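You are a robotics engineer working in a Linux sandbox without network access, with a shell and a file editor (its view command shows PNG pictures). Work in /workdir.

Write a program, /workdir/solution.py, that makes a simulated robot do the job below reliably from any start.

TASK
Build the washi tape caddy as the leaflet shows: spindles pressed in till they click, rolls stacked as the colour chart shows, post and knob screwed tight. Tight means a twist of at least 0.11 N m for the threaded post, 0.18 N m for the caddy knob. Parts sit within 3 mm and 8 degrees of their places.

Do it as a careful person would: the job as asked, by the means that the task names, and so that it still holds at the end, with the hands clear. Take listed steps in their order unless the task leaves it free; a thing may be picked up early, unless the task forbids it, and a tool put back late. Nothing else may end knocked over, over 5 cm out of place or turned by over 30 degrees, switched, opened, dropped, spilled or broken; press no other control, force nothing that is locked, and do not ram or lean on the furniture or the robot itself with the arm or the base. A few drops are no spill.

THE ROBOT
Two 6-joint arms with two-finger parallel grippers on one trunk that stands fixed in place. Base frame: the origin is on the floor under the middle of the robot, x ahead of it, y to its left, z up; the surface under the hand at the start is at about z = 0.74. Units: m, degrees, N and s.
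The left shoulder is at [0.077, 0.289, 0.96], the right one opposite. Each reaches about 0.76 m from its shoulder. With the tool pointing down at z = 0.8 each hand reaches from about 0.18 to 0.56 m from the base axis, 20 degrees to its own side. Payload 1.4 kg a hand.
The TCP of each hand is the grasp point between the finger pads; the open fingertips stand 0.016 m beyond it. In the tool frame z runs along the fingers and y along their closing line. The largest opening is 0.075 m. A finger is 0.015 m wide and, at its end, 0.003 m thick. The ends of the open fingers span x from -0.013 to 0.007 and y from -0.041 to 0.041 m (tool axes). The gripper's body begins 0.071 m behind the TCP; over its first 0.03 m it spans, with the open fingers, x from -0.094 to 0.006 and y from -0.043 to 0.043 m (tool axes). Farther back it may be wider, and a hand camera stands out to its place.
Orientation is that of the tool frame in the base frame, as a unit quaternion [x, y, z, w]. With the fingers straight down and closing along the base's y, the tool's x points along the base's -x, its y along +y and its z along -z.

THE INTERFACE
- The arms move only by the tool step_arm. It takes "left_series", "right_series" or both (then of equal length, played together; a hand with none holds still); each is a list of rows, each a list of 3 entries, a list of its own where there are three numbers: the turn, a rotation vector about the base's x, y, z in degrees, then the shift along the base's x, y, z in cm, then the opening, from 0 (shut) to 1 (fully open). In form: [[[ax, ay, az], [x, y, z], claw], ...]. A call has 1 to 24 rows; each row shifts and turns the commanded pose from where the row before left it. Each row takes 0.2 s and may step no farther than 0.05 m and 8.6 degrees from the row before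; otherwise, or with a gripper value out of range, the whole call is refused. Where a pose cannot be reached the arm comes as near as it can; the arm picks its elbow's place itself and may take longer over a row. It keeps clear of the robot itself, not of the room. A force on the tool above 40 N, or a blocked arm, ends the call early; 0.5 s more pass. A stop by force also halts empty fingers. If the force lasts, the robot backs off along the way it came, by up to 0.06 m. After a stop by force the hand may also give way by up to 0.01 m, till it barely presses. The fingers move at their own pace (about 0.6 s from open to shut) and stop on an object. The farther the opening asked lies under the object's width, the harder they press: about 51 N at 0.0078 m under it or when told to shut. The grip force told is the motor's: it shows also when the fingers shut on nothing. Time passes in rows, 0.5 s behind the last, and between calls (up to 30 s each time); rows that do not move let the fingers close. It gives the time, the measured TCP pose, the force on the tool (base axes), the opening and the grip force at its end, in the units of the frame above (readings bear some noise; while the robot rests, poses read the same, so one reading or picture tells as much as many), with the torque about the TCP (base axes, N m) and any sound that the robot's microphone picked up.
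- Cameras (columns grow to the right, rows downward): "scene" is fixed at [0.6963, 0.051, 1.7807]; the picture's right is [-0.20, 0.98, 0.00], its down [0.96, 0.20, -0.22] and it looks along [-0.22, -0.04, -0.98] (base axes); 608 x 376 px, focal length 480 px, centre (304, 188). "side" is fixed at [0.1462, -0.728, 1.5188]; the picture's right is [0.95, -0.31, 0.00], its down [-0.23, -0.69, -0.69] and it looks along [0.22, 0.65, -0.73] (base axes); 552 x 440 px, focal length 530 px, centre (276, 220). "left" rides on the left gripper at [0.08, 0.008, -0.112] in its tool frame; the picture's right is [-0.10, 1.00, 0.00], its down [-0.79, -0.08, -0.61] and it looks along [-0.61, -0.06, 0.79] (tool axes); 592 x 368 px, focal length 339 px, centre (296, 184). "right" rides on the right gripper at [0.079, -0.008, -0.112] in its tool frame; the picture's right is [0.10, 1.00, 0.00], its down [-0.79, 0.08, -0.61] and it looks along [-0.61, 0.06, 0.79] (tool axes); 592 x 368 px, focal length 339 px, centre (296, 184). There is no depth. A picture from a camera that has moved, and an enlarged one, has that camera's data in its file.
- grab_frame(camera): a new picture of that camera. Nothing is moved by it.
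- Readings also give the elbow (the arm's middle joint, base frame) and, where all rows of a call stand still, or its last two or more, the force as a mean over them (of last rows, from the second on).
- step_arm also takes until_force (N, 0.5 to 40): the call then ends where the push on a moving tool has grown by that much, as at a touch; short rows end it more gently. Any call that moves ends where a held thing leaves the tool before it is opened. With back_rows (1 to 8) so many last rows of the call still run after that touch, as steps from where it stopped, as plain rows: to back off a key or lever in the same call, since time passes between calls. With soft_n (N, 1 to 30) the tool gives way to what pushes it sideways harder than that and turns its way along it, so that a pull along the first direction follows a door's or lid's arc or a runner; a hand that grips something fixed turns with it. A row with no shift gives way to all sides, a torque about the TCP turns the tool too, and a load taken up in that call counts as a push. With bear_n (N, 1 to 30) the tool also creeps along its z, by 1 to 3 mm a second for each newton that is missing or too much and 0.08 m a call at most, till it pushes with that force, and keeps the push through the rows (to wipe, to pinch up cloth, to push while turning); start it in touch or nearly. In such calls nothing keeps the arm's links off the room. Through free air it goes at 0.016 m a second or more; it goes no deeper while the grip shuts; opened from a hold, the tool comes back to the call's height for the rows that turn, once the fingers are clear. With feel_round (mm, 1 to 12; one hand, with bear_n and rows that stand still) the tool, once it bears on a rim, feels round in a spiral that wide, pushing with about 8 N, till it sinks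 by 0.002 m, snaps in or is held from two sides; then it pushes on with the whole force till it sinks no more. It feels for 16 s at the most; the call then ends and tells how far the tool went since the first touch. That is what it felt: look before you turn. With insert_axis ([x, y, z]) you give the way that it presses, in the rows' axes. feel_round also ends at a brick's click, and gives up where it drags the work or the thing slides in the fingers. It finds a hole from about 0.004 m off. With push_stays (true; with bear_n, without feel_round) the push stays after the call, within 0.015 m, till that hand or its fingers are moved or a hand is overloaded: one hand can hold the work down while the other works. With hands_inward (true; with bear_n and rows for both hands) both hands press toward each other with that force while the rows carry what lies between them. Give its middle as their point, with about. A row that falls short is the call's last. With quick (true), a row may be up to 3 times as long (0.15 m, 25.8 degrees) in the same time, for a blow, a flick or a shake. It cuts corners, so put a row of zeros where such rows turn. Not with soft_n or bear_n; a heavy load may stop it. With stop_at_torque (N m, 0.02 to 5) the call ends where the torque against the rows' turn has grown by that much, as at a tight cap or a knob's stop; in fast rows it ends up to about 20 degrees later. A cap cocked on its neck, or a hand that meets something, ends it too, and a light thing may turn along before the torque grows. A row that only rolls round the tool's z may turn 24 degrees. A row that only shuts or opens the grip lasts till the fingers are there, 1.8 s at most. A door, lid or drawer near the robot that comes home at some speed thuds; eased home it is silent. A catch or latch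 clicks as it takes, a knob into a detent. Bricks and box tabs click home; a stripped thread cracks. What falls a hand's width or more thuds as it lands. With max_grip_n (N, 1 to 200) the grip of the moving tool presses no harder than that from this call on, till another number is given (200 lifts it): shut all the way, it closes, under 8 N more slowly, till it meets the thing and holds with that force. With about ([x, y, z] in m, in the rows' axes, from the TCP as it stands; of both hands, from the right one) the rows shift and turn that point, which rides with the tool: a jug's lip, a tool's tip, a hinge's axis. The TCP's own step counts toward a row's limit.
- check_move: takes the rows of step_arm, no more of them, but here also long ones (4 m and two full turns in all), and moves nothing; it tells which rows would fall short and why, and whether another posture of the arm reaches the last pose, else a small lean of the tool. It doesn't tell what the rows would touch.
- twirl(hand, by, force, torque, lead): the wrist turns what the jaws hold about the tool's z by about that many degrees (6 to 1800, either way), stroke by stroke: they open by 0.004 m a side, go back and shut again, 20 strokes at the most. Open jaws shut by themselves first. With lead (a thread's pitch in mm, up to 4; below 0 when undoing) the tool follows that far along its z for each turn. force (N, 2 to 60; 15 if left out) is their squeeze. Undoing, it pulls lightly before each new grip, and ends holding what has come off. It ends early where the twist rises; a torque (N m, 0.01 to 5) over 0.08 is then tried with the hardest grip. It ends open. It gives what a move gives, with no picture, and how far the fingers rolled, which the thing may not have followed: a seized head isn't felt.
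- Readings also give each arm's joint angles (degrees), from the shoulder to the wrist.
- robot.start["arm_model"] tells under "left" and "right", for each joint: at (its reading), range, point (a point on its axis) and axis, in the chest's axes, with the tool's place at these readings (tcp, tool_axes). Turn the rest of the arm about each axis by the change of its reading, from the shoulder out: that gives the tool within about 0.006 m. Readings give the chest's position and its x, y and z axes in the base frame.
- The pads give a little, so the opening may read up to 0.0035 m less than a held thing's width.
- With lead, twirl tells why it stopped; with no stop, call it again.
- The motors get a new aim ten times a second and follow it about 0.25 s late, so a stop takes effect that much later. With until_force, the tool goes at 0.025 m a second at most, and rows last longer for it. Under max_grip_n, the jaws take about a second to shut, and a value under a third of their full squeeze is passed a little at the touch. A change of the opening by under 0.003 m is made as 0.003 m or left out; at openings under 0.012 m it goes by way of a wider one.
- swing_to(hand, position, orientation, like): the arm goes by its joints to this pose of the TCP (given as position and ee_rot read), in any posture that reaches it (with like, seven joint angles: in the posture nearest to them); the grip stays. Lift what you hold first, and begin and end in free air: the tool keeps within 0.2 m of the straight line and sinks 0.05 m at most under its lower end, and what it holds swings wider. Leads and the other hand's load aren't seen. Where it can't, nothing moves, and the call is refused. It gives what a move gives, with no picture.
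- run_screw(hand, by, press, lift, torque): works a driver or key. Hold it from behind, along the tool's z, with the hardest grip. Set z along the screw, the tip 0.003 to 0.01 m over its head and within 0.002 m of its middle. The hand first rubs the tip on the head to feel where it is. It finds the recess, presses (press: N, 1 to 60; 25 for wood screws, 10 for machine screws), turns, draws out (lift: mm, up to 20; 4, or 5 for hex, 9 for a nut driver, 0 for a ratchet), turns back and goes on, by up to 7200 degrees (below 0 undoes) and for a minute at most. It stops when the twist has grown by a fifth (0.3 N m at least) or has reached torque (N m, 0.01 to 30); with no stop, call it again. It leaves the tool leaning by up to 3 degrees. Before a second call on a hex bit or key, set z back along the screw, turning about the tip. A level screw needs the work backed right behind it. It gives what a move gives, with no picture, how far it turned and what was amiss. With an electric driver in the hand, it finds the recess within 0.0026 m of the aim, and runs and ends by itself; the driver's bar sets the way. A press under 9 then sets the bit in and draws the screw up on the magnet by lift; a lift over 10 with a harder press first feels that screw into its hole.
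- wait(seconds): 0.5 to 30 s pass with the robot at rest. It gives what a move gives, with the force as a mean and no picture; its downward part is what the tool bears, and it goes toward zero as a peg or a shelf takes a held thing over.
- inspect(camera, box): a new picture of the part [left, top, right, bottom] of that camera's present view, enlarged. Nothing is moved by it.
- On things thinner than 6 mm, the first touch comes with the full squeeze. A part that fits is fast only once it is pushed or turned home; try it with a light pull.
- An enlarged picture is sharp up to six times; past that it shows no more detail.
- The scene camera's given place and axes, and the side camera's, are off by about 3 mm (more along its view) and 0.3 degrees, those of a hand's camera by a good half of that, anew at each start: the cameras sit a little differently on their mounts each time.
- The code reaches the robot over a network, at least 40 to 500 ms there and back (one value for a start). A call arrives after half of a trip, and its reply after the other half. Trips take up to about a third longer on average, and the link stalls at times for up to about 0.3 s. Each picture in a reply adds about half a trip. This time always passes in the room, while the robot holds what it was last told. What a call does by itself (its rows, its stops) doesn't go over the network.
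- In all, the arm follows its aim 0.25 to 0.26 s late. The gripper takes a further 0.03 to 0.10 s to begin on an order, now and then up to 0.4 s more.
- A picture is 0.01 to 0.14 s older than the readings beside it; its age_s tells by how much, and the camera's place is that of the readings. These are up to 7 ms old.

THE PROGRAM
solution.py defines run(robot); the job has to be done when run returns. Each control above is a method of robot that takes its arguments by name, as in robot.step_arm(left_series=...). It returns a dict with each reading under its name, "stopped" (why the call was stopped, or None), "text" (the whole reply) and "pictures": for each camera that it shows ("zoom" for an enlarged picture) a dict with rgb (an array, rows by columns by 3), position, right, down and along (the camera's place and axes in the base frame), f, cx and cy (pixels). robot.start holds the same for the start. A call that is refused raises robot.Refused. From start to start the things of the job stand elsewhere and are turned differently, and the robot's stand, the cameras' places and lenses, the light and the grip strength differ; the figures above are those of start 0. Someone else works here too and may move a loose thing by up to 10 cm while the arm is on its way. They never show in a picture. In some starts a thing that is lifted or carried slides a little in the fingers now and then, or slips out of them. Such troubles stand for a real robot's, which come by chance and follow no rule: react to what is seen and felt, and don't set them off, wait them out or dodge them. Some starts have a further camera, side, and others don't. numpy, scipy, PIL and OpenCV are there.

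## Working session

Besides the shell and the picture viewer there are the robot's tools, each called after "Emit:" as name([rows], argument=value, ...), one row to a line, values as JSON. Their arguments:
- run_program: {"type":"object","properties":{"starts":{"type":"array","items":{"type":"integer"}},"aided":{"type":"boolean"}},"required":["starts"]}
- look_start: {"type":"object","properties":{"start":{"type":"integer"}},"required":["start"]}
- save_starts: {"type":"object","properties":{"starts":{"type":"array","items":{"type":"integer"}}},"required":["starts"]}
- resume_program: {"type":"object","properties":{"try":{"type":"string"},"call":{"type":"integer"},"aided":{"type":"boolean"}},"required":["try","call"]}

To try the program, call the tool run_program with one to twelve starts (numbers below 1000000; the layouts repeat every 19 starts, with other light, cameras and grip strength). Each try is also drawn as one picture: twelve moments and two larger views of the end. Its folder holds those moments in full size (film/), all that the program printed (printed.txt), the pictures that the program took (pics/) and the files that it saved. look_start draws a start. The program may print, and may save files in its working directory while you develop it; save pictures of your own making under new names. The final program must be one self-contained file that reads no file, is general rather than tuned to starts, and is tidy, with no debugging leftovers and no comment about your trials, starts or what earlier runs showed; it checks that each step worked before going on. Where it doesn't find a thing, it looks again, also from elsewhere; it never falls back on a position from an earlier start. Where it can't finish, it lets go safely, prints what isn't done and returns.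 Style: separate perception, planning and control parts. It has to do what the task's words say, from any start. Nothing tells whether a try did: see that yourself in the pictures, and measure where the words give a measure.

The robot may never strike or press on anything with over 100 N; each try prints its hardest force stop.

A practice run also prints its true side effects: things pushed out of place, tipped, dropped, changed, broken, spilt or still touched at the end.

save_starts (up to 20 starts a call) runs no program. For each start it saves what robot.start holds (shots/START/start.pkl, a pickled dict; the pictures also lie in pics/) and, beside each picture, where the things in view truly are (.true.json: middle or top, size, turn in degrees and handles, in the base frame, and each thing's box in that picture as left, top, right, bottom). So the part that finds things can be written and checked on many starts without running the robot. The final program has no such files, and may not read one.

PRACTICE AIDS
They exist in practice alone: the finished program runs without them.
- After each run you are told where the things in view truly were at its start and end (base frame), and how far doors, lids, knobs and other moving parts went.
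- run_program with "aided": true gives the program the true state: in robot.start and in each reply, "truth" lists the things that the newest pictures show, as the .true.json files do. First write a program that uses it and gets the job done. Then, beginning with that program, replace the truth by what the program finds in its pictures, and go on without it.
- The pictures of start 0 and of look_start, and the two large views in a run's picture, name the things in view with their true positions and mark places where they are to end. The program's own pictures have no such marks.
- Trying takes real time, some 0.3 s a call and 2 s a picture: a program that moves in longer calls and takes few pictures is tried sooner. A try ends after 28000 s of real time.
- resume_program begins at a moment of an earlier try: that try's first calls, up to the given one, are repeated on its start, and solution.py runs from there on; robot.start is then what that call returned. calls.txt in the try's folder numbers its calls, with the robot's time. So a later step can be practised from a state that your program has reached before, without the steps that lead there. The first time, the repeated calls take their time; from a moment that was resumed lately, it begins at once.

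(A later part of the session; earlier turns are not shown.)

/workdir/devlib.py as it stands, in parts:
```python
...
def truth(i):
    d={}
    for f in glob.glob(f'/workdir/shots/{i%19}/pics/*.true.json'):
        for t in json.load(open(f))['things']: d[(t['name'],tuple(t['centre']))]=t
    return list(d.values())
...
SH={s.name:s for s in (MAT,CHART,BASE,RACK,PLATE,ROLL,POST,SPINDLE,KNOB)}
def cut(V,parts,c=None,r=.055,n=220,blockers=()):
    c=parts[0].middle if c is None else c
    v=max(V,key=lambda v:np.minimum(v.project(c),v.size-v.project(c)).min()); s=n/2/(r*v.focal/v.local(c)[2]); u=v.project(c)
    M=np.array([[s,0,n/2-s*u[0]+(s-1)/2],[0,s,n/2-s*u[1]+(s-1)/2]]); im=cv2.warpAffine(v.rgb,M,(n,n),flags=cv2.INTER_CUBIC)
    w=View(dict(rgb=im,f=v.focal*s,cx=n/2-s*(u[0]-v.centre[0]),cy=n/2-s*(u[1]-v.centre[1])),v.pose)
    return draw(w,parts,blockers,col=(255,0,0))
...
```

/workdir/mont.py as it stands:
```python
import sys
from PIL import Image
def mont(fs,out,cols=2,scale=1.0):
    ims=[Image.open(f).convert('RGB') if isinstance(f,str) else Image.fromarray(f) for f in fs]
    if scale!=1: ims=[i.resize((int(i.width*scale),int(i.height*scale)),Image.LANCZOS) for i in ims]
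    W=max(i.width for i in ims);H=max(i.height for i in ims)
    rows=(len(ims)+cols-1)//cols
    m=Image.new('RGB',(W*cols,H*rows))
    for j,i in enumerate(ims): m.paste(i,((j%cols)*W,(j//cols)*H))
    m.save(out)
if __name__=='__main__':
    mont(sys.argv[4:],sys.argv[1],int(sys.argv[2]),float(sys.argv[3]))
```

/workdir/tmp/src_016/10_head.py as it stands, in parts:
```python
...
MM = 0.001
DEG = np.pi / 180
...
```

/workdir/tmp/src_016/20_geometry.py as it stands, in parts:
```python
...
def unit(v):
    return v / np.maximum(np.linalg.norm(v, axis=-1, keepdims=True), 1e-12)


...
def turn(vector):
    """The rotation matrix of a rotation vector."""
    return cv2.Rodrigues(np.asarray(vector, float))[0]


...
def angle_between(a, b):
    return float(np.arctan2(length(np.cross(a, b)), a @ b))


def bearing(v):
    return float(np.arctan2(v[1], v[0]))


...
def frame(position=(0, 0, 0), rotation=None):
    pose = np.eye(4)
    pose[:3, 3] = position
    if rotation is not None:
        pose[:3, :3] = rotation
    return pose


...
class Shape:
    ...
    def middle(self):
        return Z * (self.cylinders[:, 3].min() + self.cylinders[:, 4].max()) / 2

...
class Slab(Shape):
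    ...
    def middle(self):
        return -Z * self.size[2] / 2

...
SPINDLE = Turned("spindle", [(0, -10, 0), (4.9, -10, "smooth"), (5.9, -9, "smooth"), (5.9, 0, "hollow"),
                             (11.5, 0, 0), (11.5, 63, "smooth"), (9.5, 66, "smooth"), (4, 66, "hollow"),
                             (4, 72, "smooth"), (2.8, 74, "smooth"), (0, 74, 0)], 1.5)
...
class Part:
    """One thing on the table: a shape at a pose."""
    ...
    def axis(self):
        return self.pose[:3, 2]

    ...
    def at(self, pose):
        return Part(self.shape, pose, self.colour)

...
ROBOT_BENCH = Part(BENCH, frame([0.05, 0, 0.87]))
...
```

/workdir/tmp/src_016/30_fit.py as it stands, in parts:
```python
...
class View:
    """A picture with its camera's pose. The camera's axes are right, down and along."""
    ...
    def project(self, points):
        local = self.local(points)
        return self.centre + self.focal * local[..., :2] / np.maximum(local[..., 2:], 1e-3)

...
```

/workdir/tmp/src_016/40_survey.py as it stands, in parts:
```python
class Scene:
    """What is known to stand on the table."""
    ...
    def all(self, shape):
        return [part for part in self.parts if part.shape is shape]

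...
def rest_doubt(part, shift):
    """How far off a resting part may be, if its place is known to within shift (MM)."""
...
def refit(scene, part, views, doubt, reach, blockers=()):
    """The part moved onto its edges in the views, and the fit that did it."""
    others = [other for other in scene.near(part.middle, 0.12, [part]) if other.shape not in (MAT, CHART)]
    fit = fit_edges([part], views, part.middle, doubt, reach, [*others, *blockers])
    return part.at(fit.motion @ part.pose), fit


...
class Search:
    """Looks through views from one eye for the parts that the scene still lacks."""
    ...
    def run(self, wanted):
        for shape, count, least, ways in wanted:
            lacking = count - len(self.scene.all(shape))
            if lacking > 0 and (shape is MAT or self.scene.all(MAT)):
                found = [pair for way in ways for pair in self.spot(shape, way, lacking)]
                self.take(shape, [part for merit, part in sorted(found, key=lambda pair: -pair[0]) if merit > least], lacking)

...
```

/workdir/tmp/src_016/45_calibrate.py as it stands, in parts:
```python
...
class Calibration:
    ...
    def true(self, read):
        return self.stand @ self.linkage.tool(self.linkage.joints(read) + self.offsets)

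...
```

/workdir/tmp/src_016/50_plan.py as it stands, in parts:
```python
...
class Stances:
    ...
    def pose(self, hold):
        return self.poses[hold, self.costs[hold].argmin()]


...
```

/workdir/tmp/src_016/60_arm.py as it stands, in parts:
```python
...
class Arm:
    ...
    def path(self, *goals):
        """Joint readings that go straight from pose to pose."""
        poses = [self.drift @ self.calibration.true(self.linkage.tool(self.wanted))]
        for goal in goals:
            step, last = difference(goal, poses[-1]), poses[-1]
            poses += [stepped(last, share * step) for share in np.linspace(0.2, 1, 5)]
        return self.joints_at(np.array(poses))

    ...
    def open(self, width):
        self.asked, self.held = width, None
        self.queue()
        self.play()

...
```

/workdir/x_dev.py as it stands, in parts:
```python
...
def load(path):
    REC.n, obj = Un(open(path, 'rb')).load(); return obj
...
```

```bash
cd /workdir; for s in 20 22 25 27 28 30 34 36; do echo "== $s"; grep "TRIAL\|MISHAP\|place\|pick" runs/017_start$s/notes.txt | sed 's/ d=\[.*//; s/TRIAL //; s/  */ /g' | grep -v "direct" | cut -c1-330 | head -24; grep -c "TRIAL direct" runs/017_start$s/notes.txt; done | head -150
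```

```text
== 20
[52] pick spindle left 1.586 sup=0.91/112
[57] place 0.1215 lean 45
[75] deep [ 0.76 -1.95 0.55] [ 0.83 -2.64 0.7 ] [-0.08 0.07 -0.09] [-3.3 1.6 4.1] [-1.3 1. 8.2] 2.3 False 
[81] dither2 [-1.86 -1. 0.53] [-0.3 0.56 -2.14] [-1.2 0.04 0.07] [-4.4 0.6 4.9] [ 1.8 -0.1 0.1] 3.8 False 
[93] feel [-0.47 -0.08 -1.67] [ 0.49 0.53 -8.07] [0.06 1.41 0.99] [-1.3 0.8 2. ] [-8.1 1.8 10.2] 18.5 False (None, ["left joints allow a turn about the tool's z of: [210.0, -20.0]", 'the left tool went since the first touch: [0.0039, 0.0042, -0.0005]'])
[111] dither3p [ 1.8 -1.28 0.4 ] [ 1.87 -2.53 0.38] [-0.03 -0.06 -0.34] [-3.9 1.2 5. ] [3.4 1.8 7.5] 4.3 False 
[117] dither4 [-1.79 -1.59 0.35] [-1.66 -6.35 0.57] [ 0.22 -0.03 -0.16] [-0.7 1.8 4.9] [3.4 0.2 3.1] 3.9 False 
[132] feel [ 0.48 -0.03 -0.58] [ 0.17 0.34 -7.82] [-0.04 0.07 -0.61] [-4.5 0.9 3.3] [-0.3 1.2 1.6] 3.7 False ('stopped in row 2 (left hand): it sank and bears again, or is held from two sides; the commanded pose is now the measured one', ["left joints allow a turn about the tool's z of: [210.0, -30.0]", 'the left tool went since
[144] deep [ 1.05 -0.63 0.25] [ 0.71 -0.02 -0.35] [ 0.66 0.02 -0.3 ] [-2.1 2.1 4.7] [-3.5 3.6 9.6] 2.5 False 
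[162] dither2 [ 0.89 -0.5 0.12] [ 0.55 -0.35 -0.24] [ 0.82 0.02 -0.25] [-1.8 2.8 6.5] [2.1 3.4 3.9] 4 False 
[168] feel [ 0.44 0.3 -0.76] [ 0.25 0.35 -7.6 ] [ 0.32 0.27 -0.68] [-0.7 0.8 5.1] [-3.4 0.9 1.9] 4.3 False ('stopped in row 2 (left hand): it sank and bears again, or is held from two sides; the commanded pose is now the measured one', ["left joints allow a turn about the tool's z of: [200.0, -30.0]", 'the left tool went since t
[177] dither3p [ 2.07 -2.92 0.33] [ 1.61 -4.15 0.38] [-0.17 0.03 -0.2 ] [-4.2 1.1 3.2] [4.1 1.2 5.1] 4.4 False 
[183] dither4 [ 1.93 -3.97 0.31] [ 2.37 -7.39 0.2 ] [ 0.05 -0.13 0.01] [-2.6 0.6 3. ] [ 8.5 -0.3 -0.1] 4.2 False 
[192] feel [-0.21 0.54 -2.11] [ 0.58 0.44 -8.26] [-1.12 0.37 1.72] [-0.6 -0.7 2.5] [-15.5 -2.2 15.1] 18.8 False (None, ["left joints allow a turn about the tool's z of: [210.0, -30.0]", 'the left tool went since the first touch: [0.0038, 0.0041, -0.0005]'])
[212] MISHAP the left arm was stopped: stopped in row 3 (left hand): the force on the tool passed its limit at 50 N (the readings are from after the stop); the commanded pose is now the measured one 
[242] pick spindle left 3.562 sup=0.78/157
[247] place 0.1475 lean 45
[260] deep [ 2.78 -0.63 0.02] [ 2.68 -0.71 0.21] [ 0.09 0.02 -0.26] [-4.4 2. 2.9] [3. 1.6 5.1] 2.2 False 
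[266] dither2 [-0.99 -2.17 -0.09] [-0.74 -2.41 -0.16] [-0.4 -0.08 -0.47] [-1.7 0.3 3.8] [4.1 2.2 4.4] 3.8 False 
[272] feel [ 0.54 -2.26 -0.62] [-0.76 -0.44 -8.53] [ 1.33 -0.44 0.42] [-1.5 -0.1 2.7] [ 1.9 -0.1 -0.4] 6.4 False ('stopped in row 2 (left hand): it sank and bears again, or is held from two sides; the commanded pose is now the measured one', ["left joints allow a turn about the tool's z of: [220.0, -20.0]", 'the left tool went s
[290] dither3p [ 0.43 -1.28 -0.58] [-0.58 -0.47 -8.75] [0.59 0.09 0.04] [-5.6 1.4 2.6] [ 5.2 -1.5 1.1] 4.2 False 
[302] dither4 [2.34 0.79 0.07] [ 3.22 -1.03 0.18] [ 0.04 -0.02 0.01] [-4.8 0.6 1.7] [ 7.2 -1.1 1.1] 4 False 
[308] feel [1.65 0.28 0.06] [ 2.21 -2.66 0.66] [ 0.03 0.16 -0.35] [-4.1 0.2 3. ] [-2.8 -0.6 8.7] 18.3 False (None, ["left joints allow a turn about the tool's z of: [30.0, -30.0]", 'the left tool went since the first touch: [-0.0007, 0.0001, -0.0008]', 'stops so far: 1, the hardest at 50 N'])
[317] deep [1.36 3.6 0.77] [1.4 3.9 0.77] [-0.05 -0.04 -0.03] [-1.5 -1.3 8.7] [ 2. 2.3 17. ] 2.3 False 
7
== 22
[50] pick spindle left 1.272 sup=0.82/178
[55] place 0.2291 lean 50
[68] dither2 [-2.72 -0.01 0.14] [-2.41 -1.95 0.12] [-0.18 0.17 -0.23] [4.6 1.4 4.6] [4.3 0.4 6.1] 4.9 False 
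[74] deep [-3.74 -2.46 0.3 ] [-4.02 -3.27 0.26] [-0.01 0.05 -0.29] [2. 0.5 6.4] [-5.3 3.6 11.1] 3.2 False 
[83] dither4 [0.22 3.06 0.22] [ 0.11 0.15 -7.15] [ 0.17 -0.1 -0.04] [0.8 0.9 6.1] [ 5.5 -2.7 -1.7] 4.6 False 
[92] feel [ 2.57 -0.47 0.07] [ 1.94 -2.99 0.36] [-0.19 0.46 -0.65] [1.8 1.2 4.3] [-5.5 2. 10.3] 18.7 False (None, ["left joints allow a turn about the tool's z of: [60.0, -180.0]", 'the left tool went since the first touch: [0.0014, 0.0006, -0.0008]'])
[101] dither3p [ 2.07 -2.28 0.33] [ 2.23 -2.8 0.33] [-0.12 0.3 -0.06] [ 0.3 0. 13.4] [ 0. -1.1 14.7] 5 False 
[107] feel [ 2.41 -1.33 0.43] [ 2.97 -1.22 0.2 ] [ 0.12 -1.21 -0.44] [ 1.1 -0.2 13.7] [-6.5 1.7 8.5] 18.3 False (None, ["left joints allow a turn about the tool's z of: [60.0, -180.0]", 'the left tool went since the first touch: [0.0013, -0.0003, 0.0001]'])
[116] dither2 [4.39 8.01 0.11] [4.28 7.51 0.15] [-0.09 0.07 -0.26] [-2. 1.5 10.6] [ 3.5 1.5 10.9] 5 False 
[131] deep [-4.52 0.65 0.29] [-4.72 -0.32 0.1 ] [ 0.27 0.01 -0.34] [0.5 2.7 7.2] [-1.4 1.3 13.1] 3.2 False 
[137] dither4 [-5.87 -0.58 -0.04] [-5.91 -1.4 0.2 ] [-0.09 -0.13 -0.17] [-1.1 2.5 7.9] [ 5. -0.1 5. ] 4.8 False 
[152] feel [ 1.12 -0.5 -0.31] [ 1.7 -0.65 -1.96] [-0.18 0.41 -0.71] [-0.2 1. 4.1] [ 5.3 -1.9 6.9] 18.9 False (None, ["left joints allow a turn about the tool's z of: [70.0, -170.0]", 'the left tool went since the first touch: [-0.0002, 0.0004, -0.001]'])
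[161] dither3p [ 3.21 1.17 -0.54] [ 1.92 -1.9 0.43] [-0.03 0.02 -0.29] [-2.3 1.1 4.2] [ 3.7 -0.1 5.4] 5.2 False 
[167] feel [2.47 0.2 0.15] [ 4.37 3.03 -0.15] [-0.15 0.65 -0.44] [-3.9 3.1 6.4] [ 4. -0.2 8.2] 18.6 False (None, ["left joints allow a turn about the tool's z of: [70.0, -170.0]", 'the left tool went since the first touch: [-0.0012, -0.0001, -0.0008]'])
[185] dither2 [ 2.05 -0.87 -0.89] [ 3.11 -3.03 -2.46] [-1.08 -0.06 0.01] [-5.1 1.7 0.5] [ 4.8 -1.5 -1. ] 4.9 False 
[197] MISHAP the spindle is not seen in the hand 
[226] pick spindle right 1.961 sup=0.92/134
[230] place 0.08336 lean 45
[249] dither4 [ 0.95 -1.87 0.22] [-0.52 -0.3 -5.01] [ 0.35 0.11 -0.62] [ 0.6 -0.4 3.2] [ 6.1 -0.2 -1.9] 4.6 False 
[270] feel [ 0.37 0.38 -0.87] [-0.16 0.23 -8.26] [0.26 0.34 0.36] [-4.1 -0.2 1.5] [ 3.8 -1.3 1.1] 8.1 False ('stopped in row 2 (right hand): it sank and bears again, or is held from two sides; the commanded pose is now the measured one', ["right joints allow a turn about the tool's z of: [30.0, -200.0]", 'the right tool went sin
[279] dither3p [0.62 0.96 0.35] [ 0.2 0.18 -0.51] [-0.2 -0.07 0.56] [-5.4 -0.9 3.7] [ 5. -5. 6.1] 5.3 False 
5
== 25
[46] pick spindle left 1.148 sup=0.83/179
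[50] place 0.2329 lean 50
[63] dither4 [3.26 0.05 0.12] [ 4.35 -3.03 0.17] [ 0.1 -0.46 0.79] [2.1 1. 8.1] [4.2 0.6 6.1] 4.7 False 
[72] deep [1.14 1.73 0.11] [1.1 1.5 0.08] [-0.07 0.04 -0.2 ] [ 5.1 -1.6 4.3] [0.3 1. 9.7] 3.2 False 
[84] dither3p [-0.47 0.51 -1.83] [-0.53 0.52 -8.64] [ 0.09 -0.9 1. ] [ 2.3 -0.5 1.3] [ 5.8 -3.2 0.2] 5 False 
[93] feel [1.61 0.03 0.06] [ 2.79 -2.39 0.13] [-0.08 0.3 -1.19] [0.7 0.7 2.3] [-1.4 3. 9.8] 19.2 False (None, ["left joints allow a turn about the tool's z of: [60.0, -180.0]", 'the left tool went since the first touch: [0.0012, -0.0005, -0.0003]'])
[111] feel [0.66 1.71 0.06] [ 0.1 0.33 -8.45] [ 0. 1.07 -0.05] [-1.5 0.9 5.3] [-0.1 0.9 2.8] 4.8 False ('stopped in row 2 (left hand): it sank and bears again, or is held from two sides; the commanded pose is now the measured one', ["left joints allow a turn about the tool's z of: [60.0, -180.0]", 'the left tool went since the f
[123] dither2 [-1.97 -0.19 0.05] [-1.24 -1.99 -0.01] [-0.16 0.1 -0.3 ] [1.2 1.9 6.2] [5.5 1.2 7.2] 4.9 False 
[129] dither4 [-2.89 -0.54 0.09] [-1.12 -3.37 0.04] [-0.03 -0.02 -0.18] [2.6 1.2 7.5] [2.8 0.2 5.3] 5.1 False 
[135] deep [-2.4 -2.43 0.04] [-2.34 -2.58 -0.03] [-0.1 0.08 -0.33] [-0.9 0.9 6.5] [ 1.5 1.4 12.2] 3.3 False 
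[141] dither3p [-1.53 -0.41 -0.05] [-1.41 -0.78 -0.1 ] [-0.07 0.05 -0.29] [-5.9 4.8 10.4] [ 2.9 1. 10.6] 5.2 False 
[147] feel [-2.63 1.13 -0.03] [-1.77 0.83 0.05] [-0.19 0.35 -0.49] [-1.3 2.1 6.2] [-3.9 2.3 9.4] 18.7 False (None, ["left joints allow a turn about the tool's z of: [60.0, -170.0]", 'the left tool went since the first touch: [0.0014, -0.0001, -0.0004]'])
[156] feel [-1.24 0.41 -0.11] [-0.04 -0.71 -8.83] [-0.52 0.44 -0.2 ] [-1.9 1.4 12.8] [-4.4 3. 9.9] 18.8 False (None, ["left joints allow a turn about the tool's z of: [60.0, -170.0]", 'the left tool went since the first touch: [0.0012, -0.0001, -0.0001]'])
[168] dither2 [ 1.32 3.7 -0.04] [ 2.26 1.87 -0.28] [-0.21 0.04 -0.16] [-2.1 0.3 3.6] [ 2.9 -0.6 2.1] 4.9 False 
[174] dither4 [-0.73 2.61 -0.02] [-0.35 0.12 -6.03] [ 0.07 -0.35 0.77] [-0.2 1.5 4.5] [ 4.3 -2.9 -1.3] 4.9 False 
[183] deep [-0.79 1.44 0.02] [-0.64 -0.22 -7.4 ] [-0.24 -0.17 0.35] [-3.1 2.8 4.1] [-0.1 -0.5 3. ] 3.2 False 
[192] dither3p [-0.52 -0.7 -1.04] [-0.74 -1.24 -8.61] [ 0.2 -0.07 0.01] [ 0.2 -0.2 3.7] [ 3.5 -2.5 2.4] 5.3 False 
[201] feel [-0.46 -0.88 -1. ] [-0.43 -0.9 -8.49] [-0.06 0. -0.47] [0.6 0.4 3. ] [-0.6 0.8 2.1] 4.9 False ('stopped in row 2 (left hand): it sank and bears again, or is held from two sides; the commanded pose is now the measured one', ["left joints allow a turn about the tool's z of: [60.0, -180.0]", 'the left tool went since the
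[219] feel [ 0.88 -2.93 -0.03] [ 2.44 -4.81 0.02] [-0.07 0.28 -0.77] [-1.4 1.4 2.9] [-5.9 3. 9.9] 18.9 False (None, ["left joints allow a turn about the tool's z of: [60.0, -170.0]", 'the left tool went since the first touch: [0.0012, -0.0004, -0.0004]'])
[228] dither2 [2.74 3.21 0.04] [2.98 3.37 0.04] [-0.05 0.17 -0.1 ] [-2. 1.6 11.4] [ 2.6 1.6 10.1] 4.9 False 
[234] dither4 [2.69 2.95 0.03] [2.8 3.01 0.05] [-0.03 0.07 -0.21] [ 0.1 1.9 11.4] [-1.5 1.4 9.7] 4.8 False 
[240] deep [ 2.29 4.55 -0.01] [2.36 4.26 0.03] [-0.05 0.15 -0.37] [-2.6 3.5 12. ] [-1.2 3.2 16.1] 3.3 False 
[246] dither3p [2.25 3.88 0.1 ] [2.53 3.83 0.08] [-0.05 0.14 -0.35] [-4.5 2.1 11.5] [-0.2 1.7 13.7] 5.2 False 
[252] feel [2.25 3.87 0.05] [2.51 2.78 0.28] [ 0.1 0.18 -0.18] [-3.3 4. 12.2] [-5. 2.2 10. ] 18.7 False (None, ["left joints allow a turn about the tool's z of: [70.0, -170.0]", 'the left tool went since the first touch: [0.0016, -0.0001, 0.0]'])
3
== 27
[52] pick spindle right 2.115 sup=0.91/162
[56] place 0.6456 lean 45
[69] deep [-0.06 -0.46 -1.44] [ 0.31 0.44 -8.5 ] [ 1.42 -0.08 -0.77] [1.1 0.6 0.8] [-6.6 1.5 2.2] 2.3 False 
[78] dither3p [ 3.3 -1.65 0.2 ] [4.79 0.8 0.25] [-0.1 0.02 0.59] [ 0. -1. 3.2] [ 4.6 -3. 7.6] 4.7 False 
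[90] feel [-0.69 0.69 -0.64] [ 0.47 0.11 -8.42] [1.1 0.93 1.53] [ 0.7 -1.3 3.5] [ 4.1 -0.6 0.8] 7.4 False ('stopped in row 2 (right hand): it sank and bears again, or is held from two sides; the commanded pose is now the measured one', ["right joints allow a turn about the tool's z of: [10.0, -10.0]", 'the right tool went since 
[99] feel [1.57 1.53 0.05] [2.88 2.56 0.35] [-0.47 -0.99 -0.29] [-4.9 -0.4 1.7] [6.8 1.1 8.1] 18.5 False (None, ["right joints allow a turn about the tool's z of: [10.0, -20.0]", 'the right tool went since the first touch: [-0.0013, -0.0001, -0.001]'])
[108] dither4 [ 1.08 -2.68 0.31] [ 0.98 -2.85 0.41] [ 0.13 -0.13 -0.08] [-2.4 0.8 9.1] [5.6 0.6 8. ] 4.1 False 
[114] dither2 [ 0.4 -3.37 0.26] [ 0.22 -3.48 0.34] [-0.27 -0.12 0.2 ] [-3.1 -1.1 9.7] [ 4.9 -2.5 9.3] 4.2 False 
[120] deep [-0.87 -4.36 0.26] [-0.88 -4.17 0.33] [-0.12 -0.01 0.35] [ 0.4 -1.6 9.7] [ 0.8 -3.4 16.3] 2.3 False 
[126] dither3p [-1.19 -4.51 0.21] [-1.12 -4.03 0.33] [-0.04 -0.01 0.4 ] [-2.4 -1.3 11.4] [ 4.1 -2. 11.9] 4.7 False 
[132] feel [-1.58 -4.67 0.33] [-1.21 -5.8 0.49] [-0.63 -1.22 -0.95] [-3.1 -3.3 11.2] [-7.8 -1.4 12.2] 17.8 False (None, ["right joints allow a turn about the tool's z of: [10.0, -30.0]", 'the right tool went since the first touch: [0.0017, 0.001, -0.0005]'])
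[141] feel [-0.65 -4.88 3.02] [ 0.97 -1.7 14.08] [0.04 1.27 0.89] [-4.4 -6.9 19.1] [-7.5 -6.2 14.4] 17.7 False (None, ["right joints allow a turn about the tool's z of: [10.0, -20.0]", 'the right tool went since the first touch: [0.0042, -0.0004, 0.01]'])
[156] dither4 [-0.45 -2.71 2.83] [-0.16 -2.51 3.65] [0.23 0.26 0.22] [-5.8 -0.8 10.2] [ 1.8 -1.3 10. ] 3.8 False 
[162] dither2 [-0.97 -3.65 2. ] [-0.9 -3.49 3.04] [0.25 0.29 0.04] [ 1.4 -1. 10.4] [-5.5 -1.8 11.3] 3.2 False 
[168] deep [-2.03 -3.86 1.37] [-2.11 -3.5 0.12] [0.1 0.16 0.34] [-4. -0.8 10.7] [-4.5 -2.4 17.1] 2.6 False 
[174] dither3p [-7.61 -5.22 0.14] [-7.53 -5.25 0.17] [0.18 0.1 0.56] [-4.5 -2. 12. ] [ 1. -4.9 15.1] 4 False 
[206] MISHAP the right arm was stopped: out of reach 
[232] pick spindle right 1.698 sup=0.94/162
[237] place 0.6556 lean 45
[255] feel [ 2.75 -0.95 0.26] [4.69 3.22 0.54] [0.03 0.26 1.05] [-6.1 -1.4 2.8] [4. 0.1 8. ] 17.9 False (None, ["right joints allow a turn about the tool's z of: [10.0, -230.0]", 'the right tool went since the first touch: [-0.0008, 0.0002, -0.0007]'])
[264] feel [ 1.07 -2.56 0.2 ] [ 1.31 -3.36 0.19] [-0.2 -0.09 0.85] [-2.8 -0.7 12.5] [-7.7 0.2 9.7] 17.7 False (None, ["right joints allow a turn about the tool's z of: [0.0, -230.0]", 'the right tool went since the first touch: [0.0011, 0.0003, 0.0001]'])
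[288] dither4 [-0.93 2.66 0.37] [-0.39 4.88 0.52] [-1.26 -0.02 0.11] [-1.6 -1.6 3.7] [4.3 0.1 1.8] 3.8 False 
[294] dither2 [-0.56 -0.08 -1.43] [-0.41 -0.3 -2.96] [-0.1 -0.36 -0.39] [0.1 0.9 1.4] [ 3.2 0.6 -1.7] 3.8 False 
[300] deep [-0.56 -0.05 -1.53] [ 0.14 0.13 -8.38] [-1.43 -0.09 0.03] [ 0.6 -1.1 1.3] [-2.6 0.9 3.1] 2.1 False 
4
== 28
[49] pick spindle right 1.588 sup=0.83/150
[51] pick spindle right 1.958 sup=0.88/136
[55] place 0.1435 lean 45
[79] feel [-0.18 -1.6 -0.41] [ 0.03 0.57 -8.67] [-0.14 -1.1 0.09] [-3.2 -2.6 3.9] [ 2.6 -0.7 0.2] 4.9 False ('stopped in row 2 (right hand): it sank and bears again, or is held from two sides; the commanded pose is now the measured one', ["right joints allow a turn about the tool's z of: [30.0, -210.0]", 'the right tool went sin
[94] feel [-1.28 -1.93 -0.25] [ 0.71 0.34 -8.49] [ 1.46 -1.78 -0.41] [-2.7 -1.7 5.1] [ 3.3 -0.9 1. ] 12.1 False ('stopped in row 2 (right hand): it sank and bears again, or is held from two sides; the commanded pose is now the measured one', ["right joints allow a turn about the tool's z of: [30.0, -210.0]", 'the right tool went
[103] dither2 [ 1.86 0.36 -0.34] [ 2.16 3.32 -0.21] [ 1.78 -0.05 0.18] [-0.1 -1.5 5. ] [ 5. -0.3 3.9] 5.3 False 
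[115] deep [ 1.33 0.51 -1.26] [ 1.52 1.05 -6.93] [ 0.09 0.14 -0.35] [0.2 0.4 2.2] [-3.1 2.1 2.6] 3.9 False 
[124] dither3p [ 1.89 -1.55 -0.3 ] [ 1.69 -1.57 -0.25] [-0.32 -0.06 0.07] [-3.7 -1.7 2. ] [ 2.9 -0.1 4.6] 5.9 False 
[142] dither4 [ 0.37 1.77 -0.78] [ 0.86 0.98 -5.95] [-0.07 -1.1 0.84] [ 0.8 -1.4 4.2] [ 5.4 1.3 -1.2] 5.3 False 
[151] feel [ 0.77 1.33 -2.27] [-0.96 1.08 -9.25] [-2.31 -0.59 -0.44] [-1. -0.2 1. ] [ 6. -4.5 9.5] 20.2 False (None, ["right joints allow a turn about the tool's z of: [30.0, -210.0]", 'the right tool went since the first touch: [-0.0014, -0.0014, -0.0008]'])
[163] feel [ 1.9 -2.59 0.13] [-0.75 0.32 -8.29] [-0.8 -0.22 0.2 ] [1.4 0.3 2.3] [-0.1 -0.8 0.4] 6.7 False ('stopped in row 2 (right hand): it sank and bears again, or is held from two sides; the commanded pose is now the measured one', ["right joints allow a turn about the tool's z of: [30.0, -200.0]", 'the right tool went since
[175] dither2 [-1.41 0.44 -1.03] [-1.22 0.36 -0.94] [ 0.11 -0.16 0.31] [ 2.7 -2. 4. ] [ 2.9 -1.3 3.7] 5.1 False 
[193] deep [-0.66 0.91 -0.75] [-0.69 0.92 -9.57] [ 0.36 -0.05 -0.3 ] [-0.6 -0.2 3.3] [-4.1 -0.8 5.9] 3.7 False 
[202] dither3p [ 2.28 -0.95 0.22] [ 0.56 0.66 -8.47] [-3.17 6.89 -1.57] [9.2 0.9 2.9] [-10.3 -2.2 1.8] 7.4 False 
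[211] dither4 [2.88 0.83 0.04] [ 1.11 1.34 -0.34] [ 0.35 -0.03 0.14] [-9.6 -3.6 1.5] [ 0.8 -0.2 1.1] 5.4 False 
[217] feel [-5.28 -0.04 -1.82] [-4.93 -3.29 -7.98] [ 2.61 -2.61 0.34] [ 4.7 1.5 -1.9] [ 5.8 0. -0.5] 22.8 False ('stopped in row 2 (right hand): it sank and bears again, or is held from two sides; the commanded pose is now the measured one', ['right hand out of reach, approached as far as the arm can: row 2 (row 2: joint 4 at it
[223] MISHAP the spindle is not seen in the hand 
9
== 30
[47] pick spindle left 1.615 sup=0.89/162
[52] place 0.8003 lean 45
[64] deep [-0.69 -0.5 -0.83] [-0.64 -0.32 -0.62] [0.03 1.75 0.91] [0.8 2. 5. ] [-7.1 5.7 8.9] 2.7 False 
[76] feel [-0.62 -0.09 -0.8 ] [-0.08 -0.14 -8.52] [ 0.08 0.1 -1.82] [-3.9 1.2 0.8] [5.3 0.9 7.7] 19 False (None, ["left joints allow a turn about the tool's z of: [10.0, -10.0]", 'the left tool went since the first touch: [0.0011, 0.0001, -0.0008]'])
[91] dither3p [-5.07 1.1 0.57] [-5.17 0.71 0.6 ] [ 0.09 -0.03 -0.15] [-2. 0.3 4.2] [-2.5 0.9 5.1] 4.3 False 
[307] dither2 [-17.21 7.22 9.92] [-17.23 10.4 7.28] [0.05 0.15 0.21] [-0.6 -0.3 1.2] [ 2.2 -0.6 -2.9] 3.5 False 
[315] MISHAP the left arm was stopped: out of reach 
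1
== 34
[50] pick spindle left 0.1099 sup=0.90/159
[57] place 0.1208 lean 7.028e-15
[76] dither4 [ 1.85 0.43 -0.01] [ 1.83 0.25 -0.04] [ 0.06 -0. -0.22] [3.2 0.1 7.3] [ 2.1 -0.1 8.5] 3.8 False 
[88] feel [ 0.75 -3.18 0.01] [ 0.77 -3.91 0.06] [-0.07 0.09 -0.62] [ 2.2 -0.8 5.3] [-4.2 1.5 7.4] 18.1 False (None, ["left joints allow a turn about the tool's z of: [220.0, -20.0]", 'the left tool went since the first touch: [0.0004, 0.0006, 0.0]'])
[97] deep [2.11 3.66 0.11] [2.06 3.69 0.2 ] [ 0.15 0.05 -0.15] [ 2. -0.8 12.4] [ 2.3 0.6 15.8] 2 False 
[103] feel [-0.08 4.26 0.14] [0.07 4.24 0.06] [ 0.05 -0.04 -0.55] [-0.3 1.2 11.4] [-3.2 1. 7.1] 18 False (None, ["left joints allow a turn about the tool's z of: [210.0, -20.0]", 'the left tool went since the first touch: [0.0005, 0.0007, 0.0001]'])
[115] dither3p [ 0.43 -0.4 -0.84] [-0.31 0.14 -8.05] [-0.07 0.68 1.96] [-3.3 2.3 5.6] [ 3.7 -1.7 -0.5] 4.3 False 
[124] dither2 [-0.17 0.01 -1.71] [-0.43 0.14 -4.5 ] [-0.38 -0.02 0.06] [-0.7 0. 1.4] [ 3.6 -1.1 -0.5] 4 False 
[133] dither4 [0.06 3.13 0.36] [0.09 3.03 0.43] [ 0.04 -0.05 -0.19] [ 3.7 -0.3 6.8] [ 2.8 -1.4 6.5] 3.8 False 
[145] feel [1.74 2.18 0.27] [1.96 2.28 0.28] [ 0.03 0.05 -0.36] [0.6 0.1 5. ] [-3.5 0.4 8.1] 18.1 False (None, ["left joints allow a turn about the tool's z of: [210.0, -30.0]", 'the left tool went since the first touch: [0.0005, 0.0009, 0.0]'])
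[163] deep [ 0.29 -2.27 0.35] [ 0.29 -2.36 0.41] [ 0.04 0.05 -0.15] [0.8 0.6 6.3] [-2.5 2.4 11. ] 2.3 False 
[169] feel [-1.76 -1.42 0.21] [-1.82 -1.71 0.26] [-0.01 -0.1 -0.61] [ 5.3 0.1 10.8] [-2.7 1.1 7.4] 18 False (None, ["left joints allow a turn about the tool's z of: [210.0, -30.0]", 'the left tool went since the first touch: [0.0003, 0.0006, -0.0001]'])
[178] dither3p [-1.3 1.28 0.08] [-1.51 0.98 0.27] [-0.11 0.06 -0.26] [-3.7 1.1 6.3] [ 5.5 -0.2 10.1] 4.2 False 
[184] dither2 [ 0.11 -1.53 0.13] [ 0.06 -1.61 0.17] [0.11 0.03 0.03] [ 2.9 1. 10.5] [ 2.9 1.8 10.5] 3.9 False 
[190] dither4 [-3.14 -0.4 0.28] [-3.14 -0.73 0.26] [ 0.13 0.04 -0.18] [-0.2 1.2 11.2] [ 4.8 0.1 11.7] 4.1 False 
[196] feel [ 0.43 -1.73 0.23] [ 0.63 -1.83 0.26] [ 0.14 -0.05 -0.59] [ 1.9 1.2 10. ] [-3.3 0.4 7.4] 17.9 False (None, ["left joints allow a turn about the tool's z of: [210.0, -30.0]", 'the left tool went since the first touch: [0.0007, 0.0006, 0.0]'])
[205] deep [-2.26 0.19 0.24] [-2.47 0.07 0.6 ] [-0.16 -0.36 1.68] [1.9 0.1 6. ] [-2.3 1.1 11.8] 2.1 False 
[211] feel [-1.71 -0.13 0.3 ] [-1.73 -0.67 0.39] [ 0.24 -0.1 -0.57] [-1.9 1.8 10.8] [-0.4 -0.5 7.6] 17.8 False (None, ["left joints allow a turn about the tool's z of: [210.0, -30.0]", 'the left tool went since the first touch: [0.0006, 0.0006, -0.0001]'])
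[223] dither3p [-0.06 -0.59 -0.43] [ 0.15 0.51 -8.33] [-0.19 -0.13 -0.09] [-0.6 0.1 7.8] [ 2.9 -1.2 1.2] 4.2 False 
[238] dither2 [2.06 1.07 0.33] [1.87 0.39 0.44] [-0.03 0.03 -0.12] [-0.6 0.9 4.6] [2.4 1.4 8.4] 4 False 
```

```bash
cd /workdir; python - <<'E'
import json
t=json.load(open('/workdir/shots/13/pics/000_scene.true.json')); print(type(t)); t=t if isinstance(t,list) else t.get('things',t)
print([x for x in t if 'spin' in x['name']])
E
cat devlib.py; ls runs; cat t_spot.py
```

```text
<class 'dict'>
[{'name': 'spindle', 'centre': [0.34, 0.301, 0.76], 'size': [0.023, 0.023, 0.084], 'yaw': 36.0, 'tilt': 90, 'foot_top_z': [0.749, 0.772], 'box': [344, 249, 365, 278]}, {'name': 'spindle', 'centre': [0.208, 0.264, 0.751], 'size': [0.023, 0.023, 0.084], 'yaw': 67.0, 'tilt': 90, 'foot_top_z': [0.74, 0.763], 'box': [389, 216, 399, 248]}]
import glob,json,pickle,time,os
os.environ['OMP_NUM_THREADS']='1'; os.environ['OPENBLAS_NUM_THREADS']='1'
for _f in sorted(glob.glob('/workdir/src/[0-9]*.py')): exec(compile(open(_f).read(),_f,'exec'))
from PIL import Image
from mont import mont
np.set_printoptions(precision=4,suppress=True,linewidth=170)
def loadpic(path):
    p=json.load(open(path.replace('.png','.json'))); p['rgb']=np.array(Image.open(path).convert('RGB')); return p
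def start(i): return pickle.load(open(f'/workdir/shots/{i}/start.pkl','rb'))
def truth(i):
    d={}
    for f in glob.glob(f'/workdir/shots/{i%19}/pics/*.true.json'):
        for t in json.load(open(f))['things']: d[(t['name'],tuple(t['centre']))]=t
    return list(d.values())
def draw(view,parts,blockers=(),im=None,col=(0,255,255)):
    im=view.rgb.copy() if im is None else im
    if not parts: return im
    rows=visible_edges(parts,view.eye,blockers); rows=rows[view.shows(rows[:,:3])]
    for u in view.project(rows[:,:3]): im[int(u[1]),int(u[0])]=col
    return im
def read_pose(r,h): return frame(r[h+'_position'],Rotation.from_quat(r[h+'_ee_rot']).as_matrix())
def stitched(tiles):
    T=list(tiles.values()); c=np.array([[t['cx'],t['cy']] for t in T]); top=c.max(0); off=np.round(top-c).astype(int)
    H,W=T[0]['rgb'].shape[:2]; im=np.zeros((off[:,1].max()+H,off[:,0].max()+W,3),np.uint8)
    for t,(u,v) in zip(T,off): im[v:v+t['rgb'].shape[0],u:u+t['rgb'].shape[1]]=t['rgb']
    return View(dict(T[0],rgb=im,cx=top[0],cy=top[1]))
def collected(i):
    st,tiles,log=pickle.load(open(f'/workdir/runs/008_start{i}/log.pkl','rb')); return st,stitched(tiles),log
SH={s.name:s for s in (MAT,CHART,BASE,RACK,PLATE,ROLL,POST,SPINDLE,KNOB)}
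def cut(V,parts,c=None,r=.055,n=220,blockers=()):
    c=parts[0].middle if c is None else c
    v=max(V,key=lambda v:np.minimum(v.project(c),v.size-v.project(c)).min()); s=n/2/(r*v.focal/v.local(c)[2]); u=v.project(c)
    M=np.array([[s,0,n/2-s*u[0]+(s-1)/2],[0,s,n/2-s*u[1]+(s-1)/2]]); im=cv2.warpAffine(v.rgb,M,(n,n),flags=cv2.INTER_CUBIC)
    w=View(dict(rgb=im,f=v.focal*s,cx=n/2-s*(u[0]-v.centre[0]),cy=n/2-s*(u[1]-v.centre[1])),v.pose)
    return draw(w,parts,blockers,col=(255,0,0))
def note(*a): pass
002_start7
003_start8
004_start0
005_start0
005_start18
005_start9
006_start13
007_start13
008_start0
008_start1
008_start2
008_start3
008_start4
008_start5
008_start6
008_start7
008_start8
008_start9
009_start0
009_start2
010_start0
010_start2
011_start0
012_start0
012_start2
012_start3
012_start4
012_start5
012_start6
012_start7
012_start8
013_start0
013_start3
013_start4
013_start5
013_start7
014_start0
014_start2
014_start3
014_start4
014_start5
014_start7
015_start3
016_start20
016_start22
016_start25
016_start27
016_start28
016_start29
016_start30
016_start32
016_start33
016_start34
016_start36
016_start37
017_start20
017_start22
017_start25
017_start27
017_start28
017_start30
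017_start34
017_start36
from devlib import *
import devlib
def survey_views(i):
    st,tiles,log=pickle.load(open(f'/workdir/runs/008_start{i}/log.pkl','rb'))
    return st,[View(t) for t in tiles.values()],log
def load_map(i):
    sc=Scene(); sc.parts=[Part(SH[n],p,c) for n,p,c in pickle.load(open('tmp/maps.pkl','rb'))[i]]; return sc
if __name__=='__main__':
  out={}; devlib.DEBUG=True
  for i in range(10):
    st,V,log=survey_views(i); t=time.time(); sc=Scene(); print(i,end='')
    S=Search(sc,V); S.run(Search.USUAL); ch=read_chart(sc,V)
    T=[t for t in st['truth']+truth(i) if 'roll' in t['name']]; bad=[]
    for p in sc.all(ROLL):
        q=min(T,key=lambda t:length(t['centre']-p.middle))
        if not q['name'].startswith(p.colour) or abs(q['centre'][2]-p.middle[2])>.0021 or abs(angle_between(p.axis,Z)/DEG-q['tilt'])>6: bad.append((p.colour,q['name'],q['centre'][2],q['tilt'],p.middle,round(angle_between(p.axis,Z)/DEG)))
    print(f'\n   {time.time()-t:.0f}s',len(sc.parts),ch=={'back':['black','brown','grey','white'],'left':['red','orange','yellow','pink'],'right':['purple','blue','teal','green']} or ch,bad)
    out[i]=[(p.shape.name,p.pose,p.colour) for p in sc.parts]
  pickle.dump(out,open('tmp/maps.pkl','wb'))
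```

```bash
cd /workdir && cat > tmp/mksurv.py <<'E'
import sys; sys.path.insert(0,'/workdir')
from devlib import *
from replay import unpack
out={}
seen=set()
for f in sorted(glob.glob('runs/01[246]_start*')):
    s=int(f.split('start')[1])
    if s in seen: continue
    seen.add(s); log=pickle.load(open(f+'/record.pkl','rb')); tiles=[]
    for n,a,r in log[1:]:
        if n=='inspect' and a['camera']=='scene': tiles.append(r['pictures']['zoom'])
        elif tiles: break
    out[s]=tiles
for s in (1,9):
    st,tiles,log=pickle.load(open(f'/workdir/runs/008_start{s}/log.pkl','rb'))
    out[s]=[dict(t,rgb=cv2.imencode('.png',np.ascontiguousarray(t['rgb']))[1]) for t in tiles.values()]
res={}
for s,tiles in sorted(out.items()):
    V=[View(dict(t,rgb=cv2.imdecode(t['rgb'],1))) for t in tiles]; sc=Scene(); Search(sc,V).run(Search.USUAL)
    res[s]=(tiles,[(p.shape.name,p.pose,p.colour) for p in sc.parts]); T=[t for t in truth(s) if t['name']=='spindle']
    print(s,len(tiles),len(sc.parts),[(p.middle[:2].round(3).tolist(),round(bearing(p.axis)/DEG),round(angle_between(p.axis,Z)/DEG)) for p in sc.all(SPINDLE)],'T',[(t['centre'][:2],t['yaw'],t['tilt']) for t in T],flush=True)
pickle.dump(res,open('tmp/surv.pkl','wb'))
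E
time python tmp/mksurv.py
```

```text
0 9 22 [([0.487, 0.035], -15, 90), ([0.501, 0.314], 7, 90), ([0.284, 0.091], 45, 90)] T [([0.506, 0.318], 95.0, 90), ([0.492, 0.038], -104.0, 90)]
1 9 21 [([0.381, 0.155], -39, 90), ([0.492, 0.314], -177, 90), ([0.311, 0.245], 30, 90)] T [([0.495, 0.316], -87.0, 90), ([0.315, 0.248], -60.0, 90)]
2 8 22 [([0.492, 0.157], -104, 90), ([0.476, 0.237], 147, 90), ([0.398, 0.093], 78, 90)] T [([0.481, 0.229], 120.0, 90), ([0.498, 0.15], -38.0, 90)]
3 12 22 [([0.592, 0.024], -176, 90), ([0.508, 0.125], 155, 90), ([0.45, 0.27], 87, 90)] T [([0.444, 0.273], -6.0, 90), ([0.501, 0.128], -115.0, 90)]
4 12 22 [([0.517, 0.351], 34, 90), ([0.398, 0.175], -120, 90), ([0.52, 0.224], 112, 90)] T [([0.515, 0.353], 19.0, 90), ([0.395, 0.177], -84.0, 90)]
5 6 22 [([0.51, 0.283], -41, 0), ([0.466, 0.291], -87, 90), ([0.501, 0.393], 14, 90)] T [([0.502, 0.394], 10.0, 90), ([0.51, 0.285], 90.0, 0)]
6 12 22 [([0.57, 0.108], -88, 90), ([0.528, 0.104], -124, 90), ([0.5, 0.27], 113, 90)] T [([0.502, 0.274], -158.0, 90), ([0.571, 0.111], 2.0, 90)]
7 9 22 [([0.519, -0.081], -101, 90), ([0.616, 0.417], -138, 90), ([0.307, 0.273], -33, 90)] T [([0.617, 0.42], -136.0, 90), ([0.309, 0.279], -33.0, 90)]
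8 9 22 [([0.513, 0.134], -115, 90), ([0.572, 0.157], 155, 90), ([0.548, 0.218], 103, 90)] T [([0.547, 0.223], -2.0, 90), ([0.571, 0.16], -133.0, 90)]
9 9 20 [([0.409, 0.082], -117, 90), ([0.438, 0.416], -4, 90)] T [([0.436, 0.419], 93.0, 90), ([0.234, 0.198], 142.0, 101)]
20 12 22 [([0.384, 0.152], -39, 90), ([0.495, 0.312], -177, 90), ([0.316, 0.242], -150, 90)] T [([0.495, 0.316], -87.0, 90), ([0.315, 0.248], -60.0, 90)]
22 12 22 [([0.591, 0.034], -176, 90), ([0.506, 0.135], 155, 90), ([0.449, 0.279], 87, 90)] T [([0.444, 0.273], -6.0, 90), ([0.501, 0.128], -115.0, 90)]
25 9 22 [([0.566, 0.107], -88, 90), ([0.524, 0.103], -125, 90), ([0.497, 0.269], 113, 90)] T [([0.502, 0.274], -158.0, 90), ([0.571, 0.111], 2.0, 90)]
27 12 22 [([0.509, 0.136], -115, 90), ([0.543, 0.223], -77, 90), ([0.567, 0.158], 159, 90)] T [([0.547, 0.223], -2.0, 90), ([0.571, 0.16], -133.0, 90)]
28 8 22 [([0.407, 0.071], -117, 90), ([0.231, 0.184], -163, 97), ([0.432, 0.405], 0, 90)] T [([0.436, 0.419], 93.0, 90), ([0.234, 0.198], 142.0, 101)]
29 9 22 [([0.493, 0.132], 39, 90), ([0.467, 0.081], 10, 90), ([0.34, 0.275], -128, 90)] T [([0.342, 0.269], 5.0, 90), ([0.468, 0.076], -17.0, 90)]
30 9 22 [([0.543, 0.198], -164, 90), ([0.606, 0.02], -3, 90), ([0.571, 0.123], -99, 90)] T [([0.543, 0.203], -82.0, 90), ([0.605, 0.026], -23.0, 90)]
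32 9 18 [([0.451, 0.16], 33, 90), ([0.344, 0.302], -81, 90)] T [([0.34, 0.301], 36.0, 90), ([0.208, 0.264], 67.0, 90)]
33 9 22 [([0.592, -0.022], 146, 90), ([0.403, 0.03], -95, 90), ([0.627, 0.224], -100, 90)] T [([0.629, 0.224], -19.0, 90), ([0.404, 0.031], -4.0, 90)]
34 9 22 [([0.51, 0.344], 155, 0), ([0.261, 0.264], 76, 90), ([0.445, 0.322], 111, 90)] T [([0.51, 0.35], 90.0, 0), ([0.26, 0.271], 42.0, 90)]
36 9 22 [([0.614, 0.293], 169, 86), ([0.534, 0.158], 177, 90), ([0.559, 0.215], 87, 90)] T [([0.617, 0.289], -102.0, 90), ([0.561, 0.21], -3.0, 90)]
37 9 20 [([0.453, 0.065], -131, 90), ([0.363, 0.067], -94, 90)] T [([0.355, 0.275], -115.0, 90), ([0.452, 0.066], -80.0, 90)]
real	4m15.325s
user	4m13.003s
sys	0m1.324s
```

```bash
cd /workdir && cat > tmp/sv.py <<'E'
import sys; sys.path.insert(0,'/workdir')
from devlib import *
SURV=pickle.load(open('/workdir/tmp/surv.pkl','rb'))
def surv(s):
    tiles,parts=SURV[s]; sc=Scene(); sc.parts=[Part(SH[n],p,c) for n,p,c in parts]
    return [View(dict(t,rgb=cv2.imdecode(t['rgb'],1))) for t in tiles],sc
def sheet(ims,cols=6):
    while len(ims)%cols: ims.append(ims[0]*0)
    cv2.imwrite('/workdir/tmp/o.png',np.vstack([np.hstack(ims[k:k+cols]) for k in range(0,len(ims),cols)])[...,::-1])
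E
cat > tmp/f1.py <<'E'
from sv import *
FL=frame(Z*66*MM,turn(X*np.pi))
ims=[]
for s in SURV:
    V,sc=surv(s); out=[]
    for p in sc.all(SPINDLE):
        if p.axis[2]>.9: continue
        sc.parts.remove(p)
        r=[refit(sc,g,V,rest_doubt(g,3),3*MM,[ROBOT_BENCH]) for g in (p,p.at(p.pose@FL))]
        sc.parts.append(p); out.append(f'{r[0][1].support:.2f}/{r[1][1].support:.2f}')
        if r[0][1].support-r[1][1].support<.06:
            im=cut(V,[],p.middle,r=.05,n=210); q=cut(V,[],p.middle,r=.05,n=210)
            v=max(V,key=lambda v:np.minimum(v.project(p.middle),v.size-v.project(p.middle)).min()); d=unit(v.project(p.middle+.01*p.axis)-v.project(p.middle))
            cv2.arrowedLine(im,(30,180),(int(30+22*d[0]),int(180+22*d[1])),(255,0,0),2); cv2.putText(im,f'{s} {out[-1]}',(4,14),0,.5,(255,0,0),2); ims.append(im)
    print(s,out)
sheet(ims)
E
cd tmp && python f1.py
```

```text
0 ['0.79/0.56', '0.46/0.40', '0.57/0.38']
1 ['0.84/0.61', '0.79/0.60', '0.59/0.74']
2 ['0.80/0.56', '0.89/0.64', '0.50/0.46']
3 ['0.81/0.52', '0.84/0.55', '0.80/0.59']
4 ['0.79/0.54', '0.69/0.53', '0.67/0.55']
5 ['0.78/0.61', '0.73/0.56']
6 ['0.81/0.52', '0.80/0.55', '0.76/0.50']
7 ['0.86/0.61', '0.64/0.46', '0.56/0.44']
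8 ['0.86/0.54', '0.76/0.50', '0.62/0.83']
9 ['0.88/0.69', '0.48/0.43']
20 ['0.89/0.58', '0.91/0.58', '0.76/0.55']
22 ['0.74/0.54', '0.83/0.55', '0.65/0.54']
25 ['0.71/0.53', '0.74/0.58', '0.77/0.57']
27 ['0.75/0.49', '0.81/0.52', '0.37/0.32']
28 ['0.76/0.49', '0.40/0.27', '0.43/0.39']
29 ['0.83/0.60', '0.82/0.59', '0.65/0.47']
30 ['0.87/0.60', '0.81/0.52', '0.80/0.53']
32 ['0.80/0.60', '0.69/0.85']
33 ['0.86/0.54', '0.78/0.55', '0.42/0.38']
34 ['0.85/0.64', '0.82/0.59']
36 ['0.88/0.64', '0.69/0.52', '0.69/0.54']
37 ['0.68/0.39', '0.52/0.74']
```

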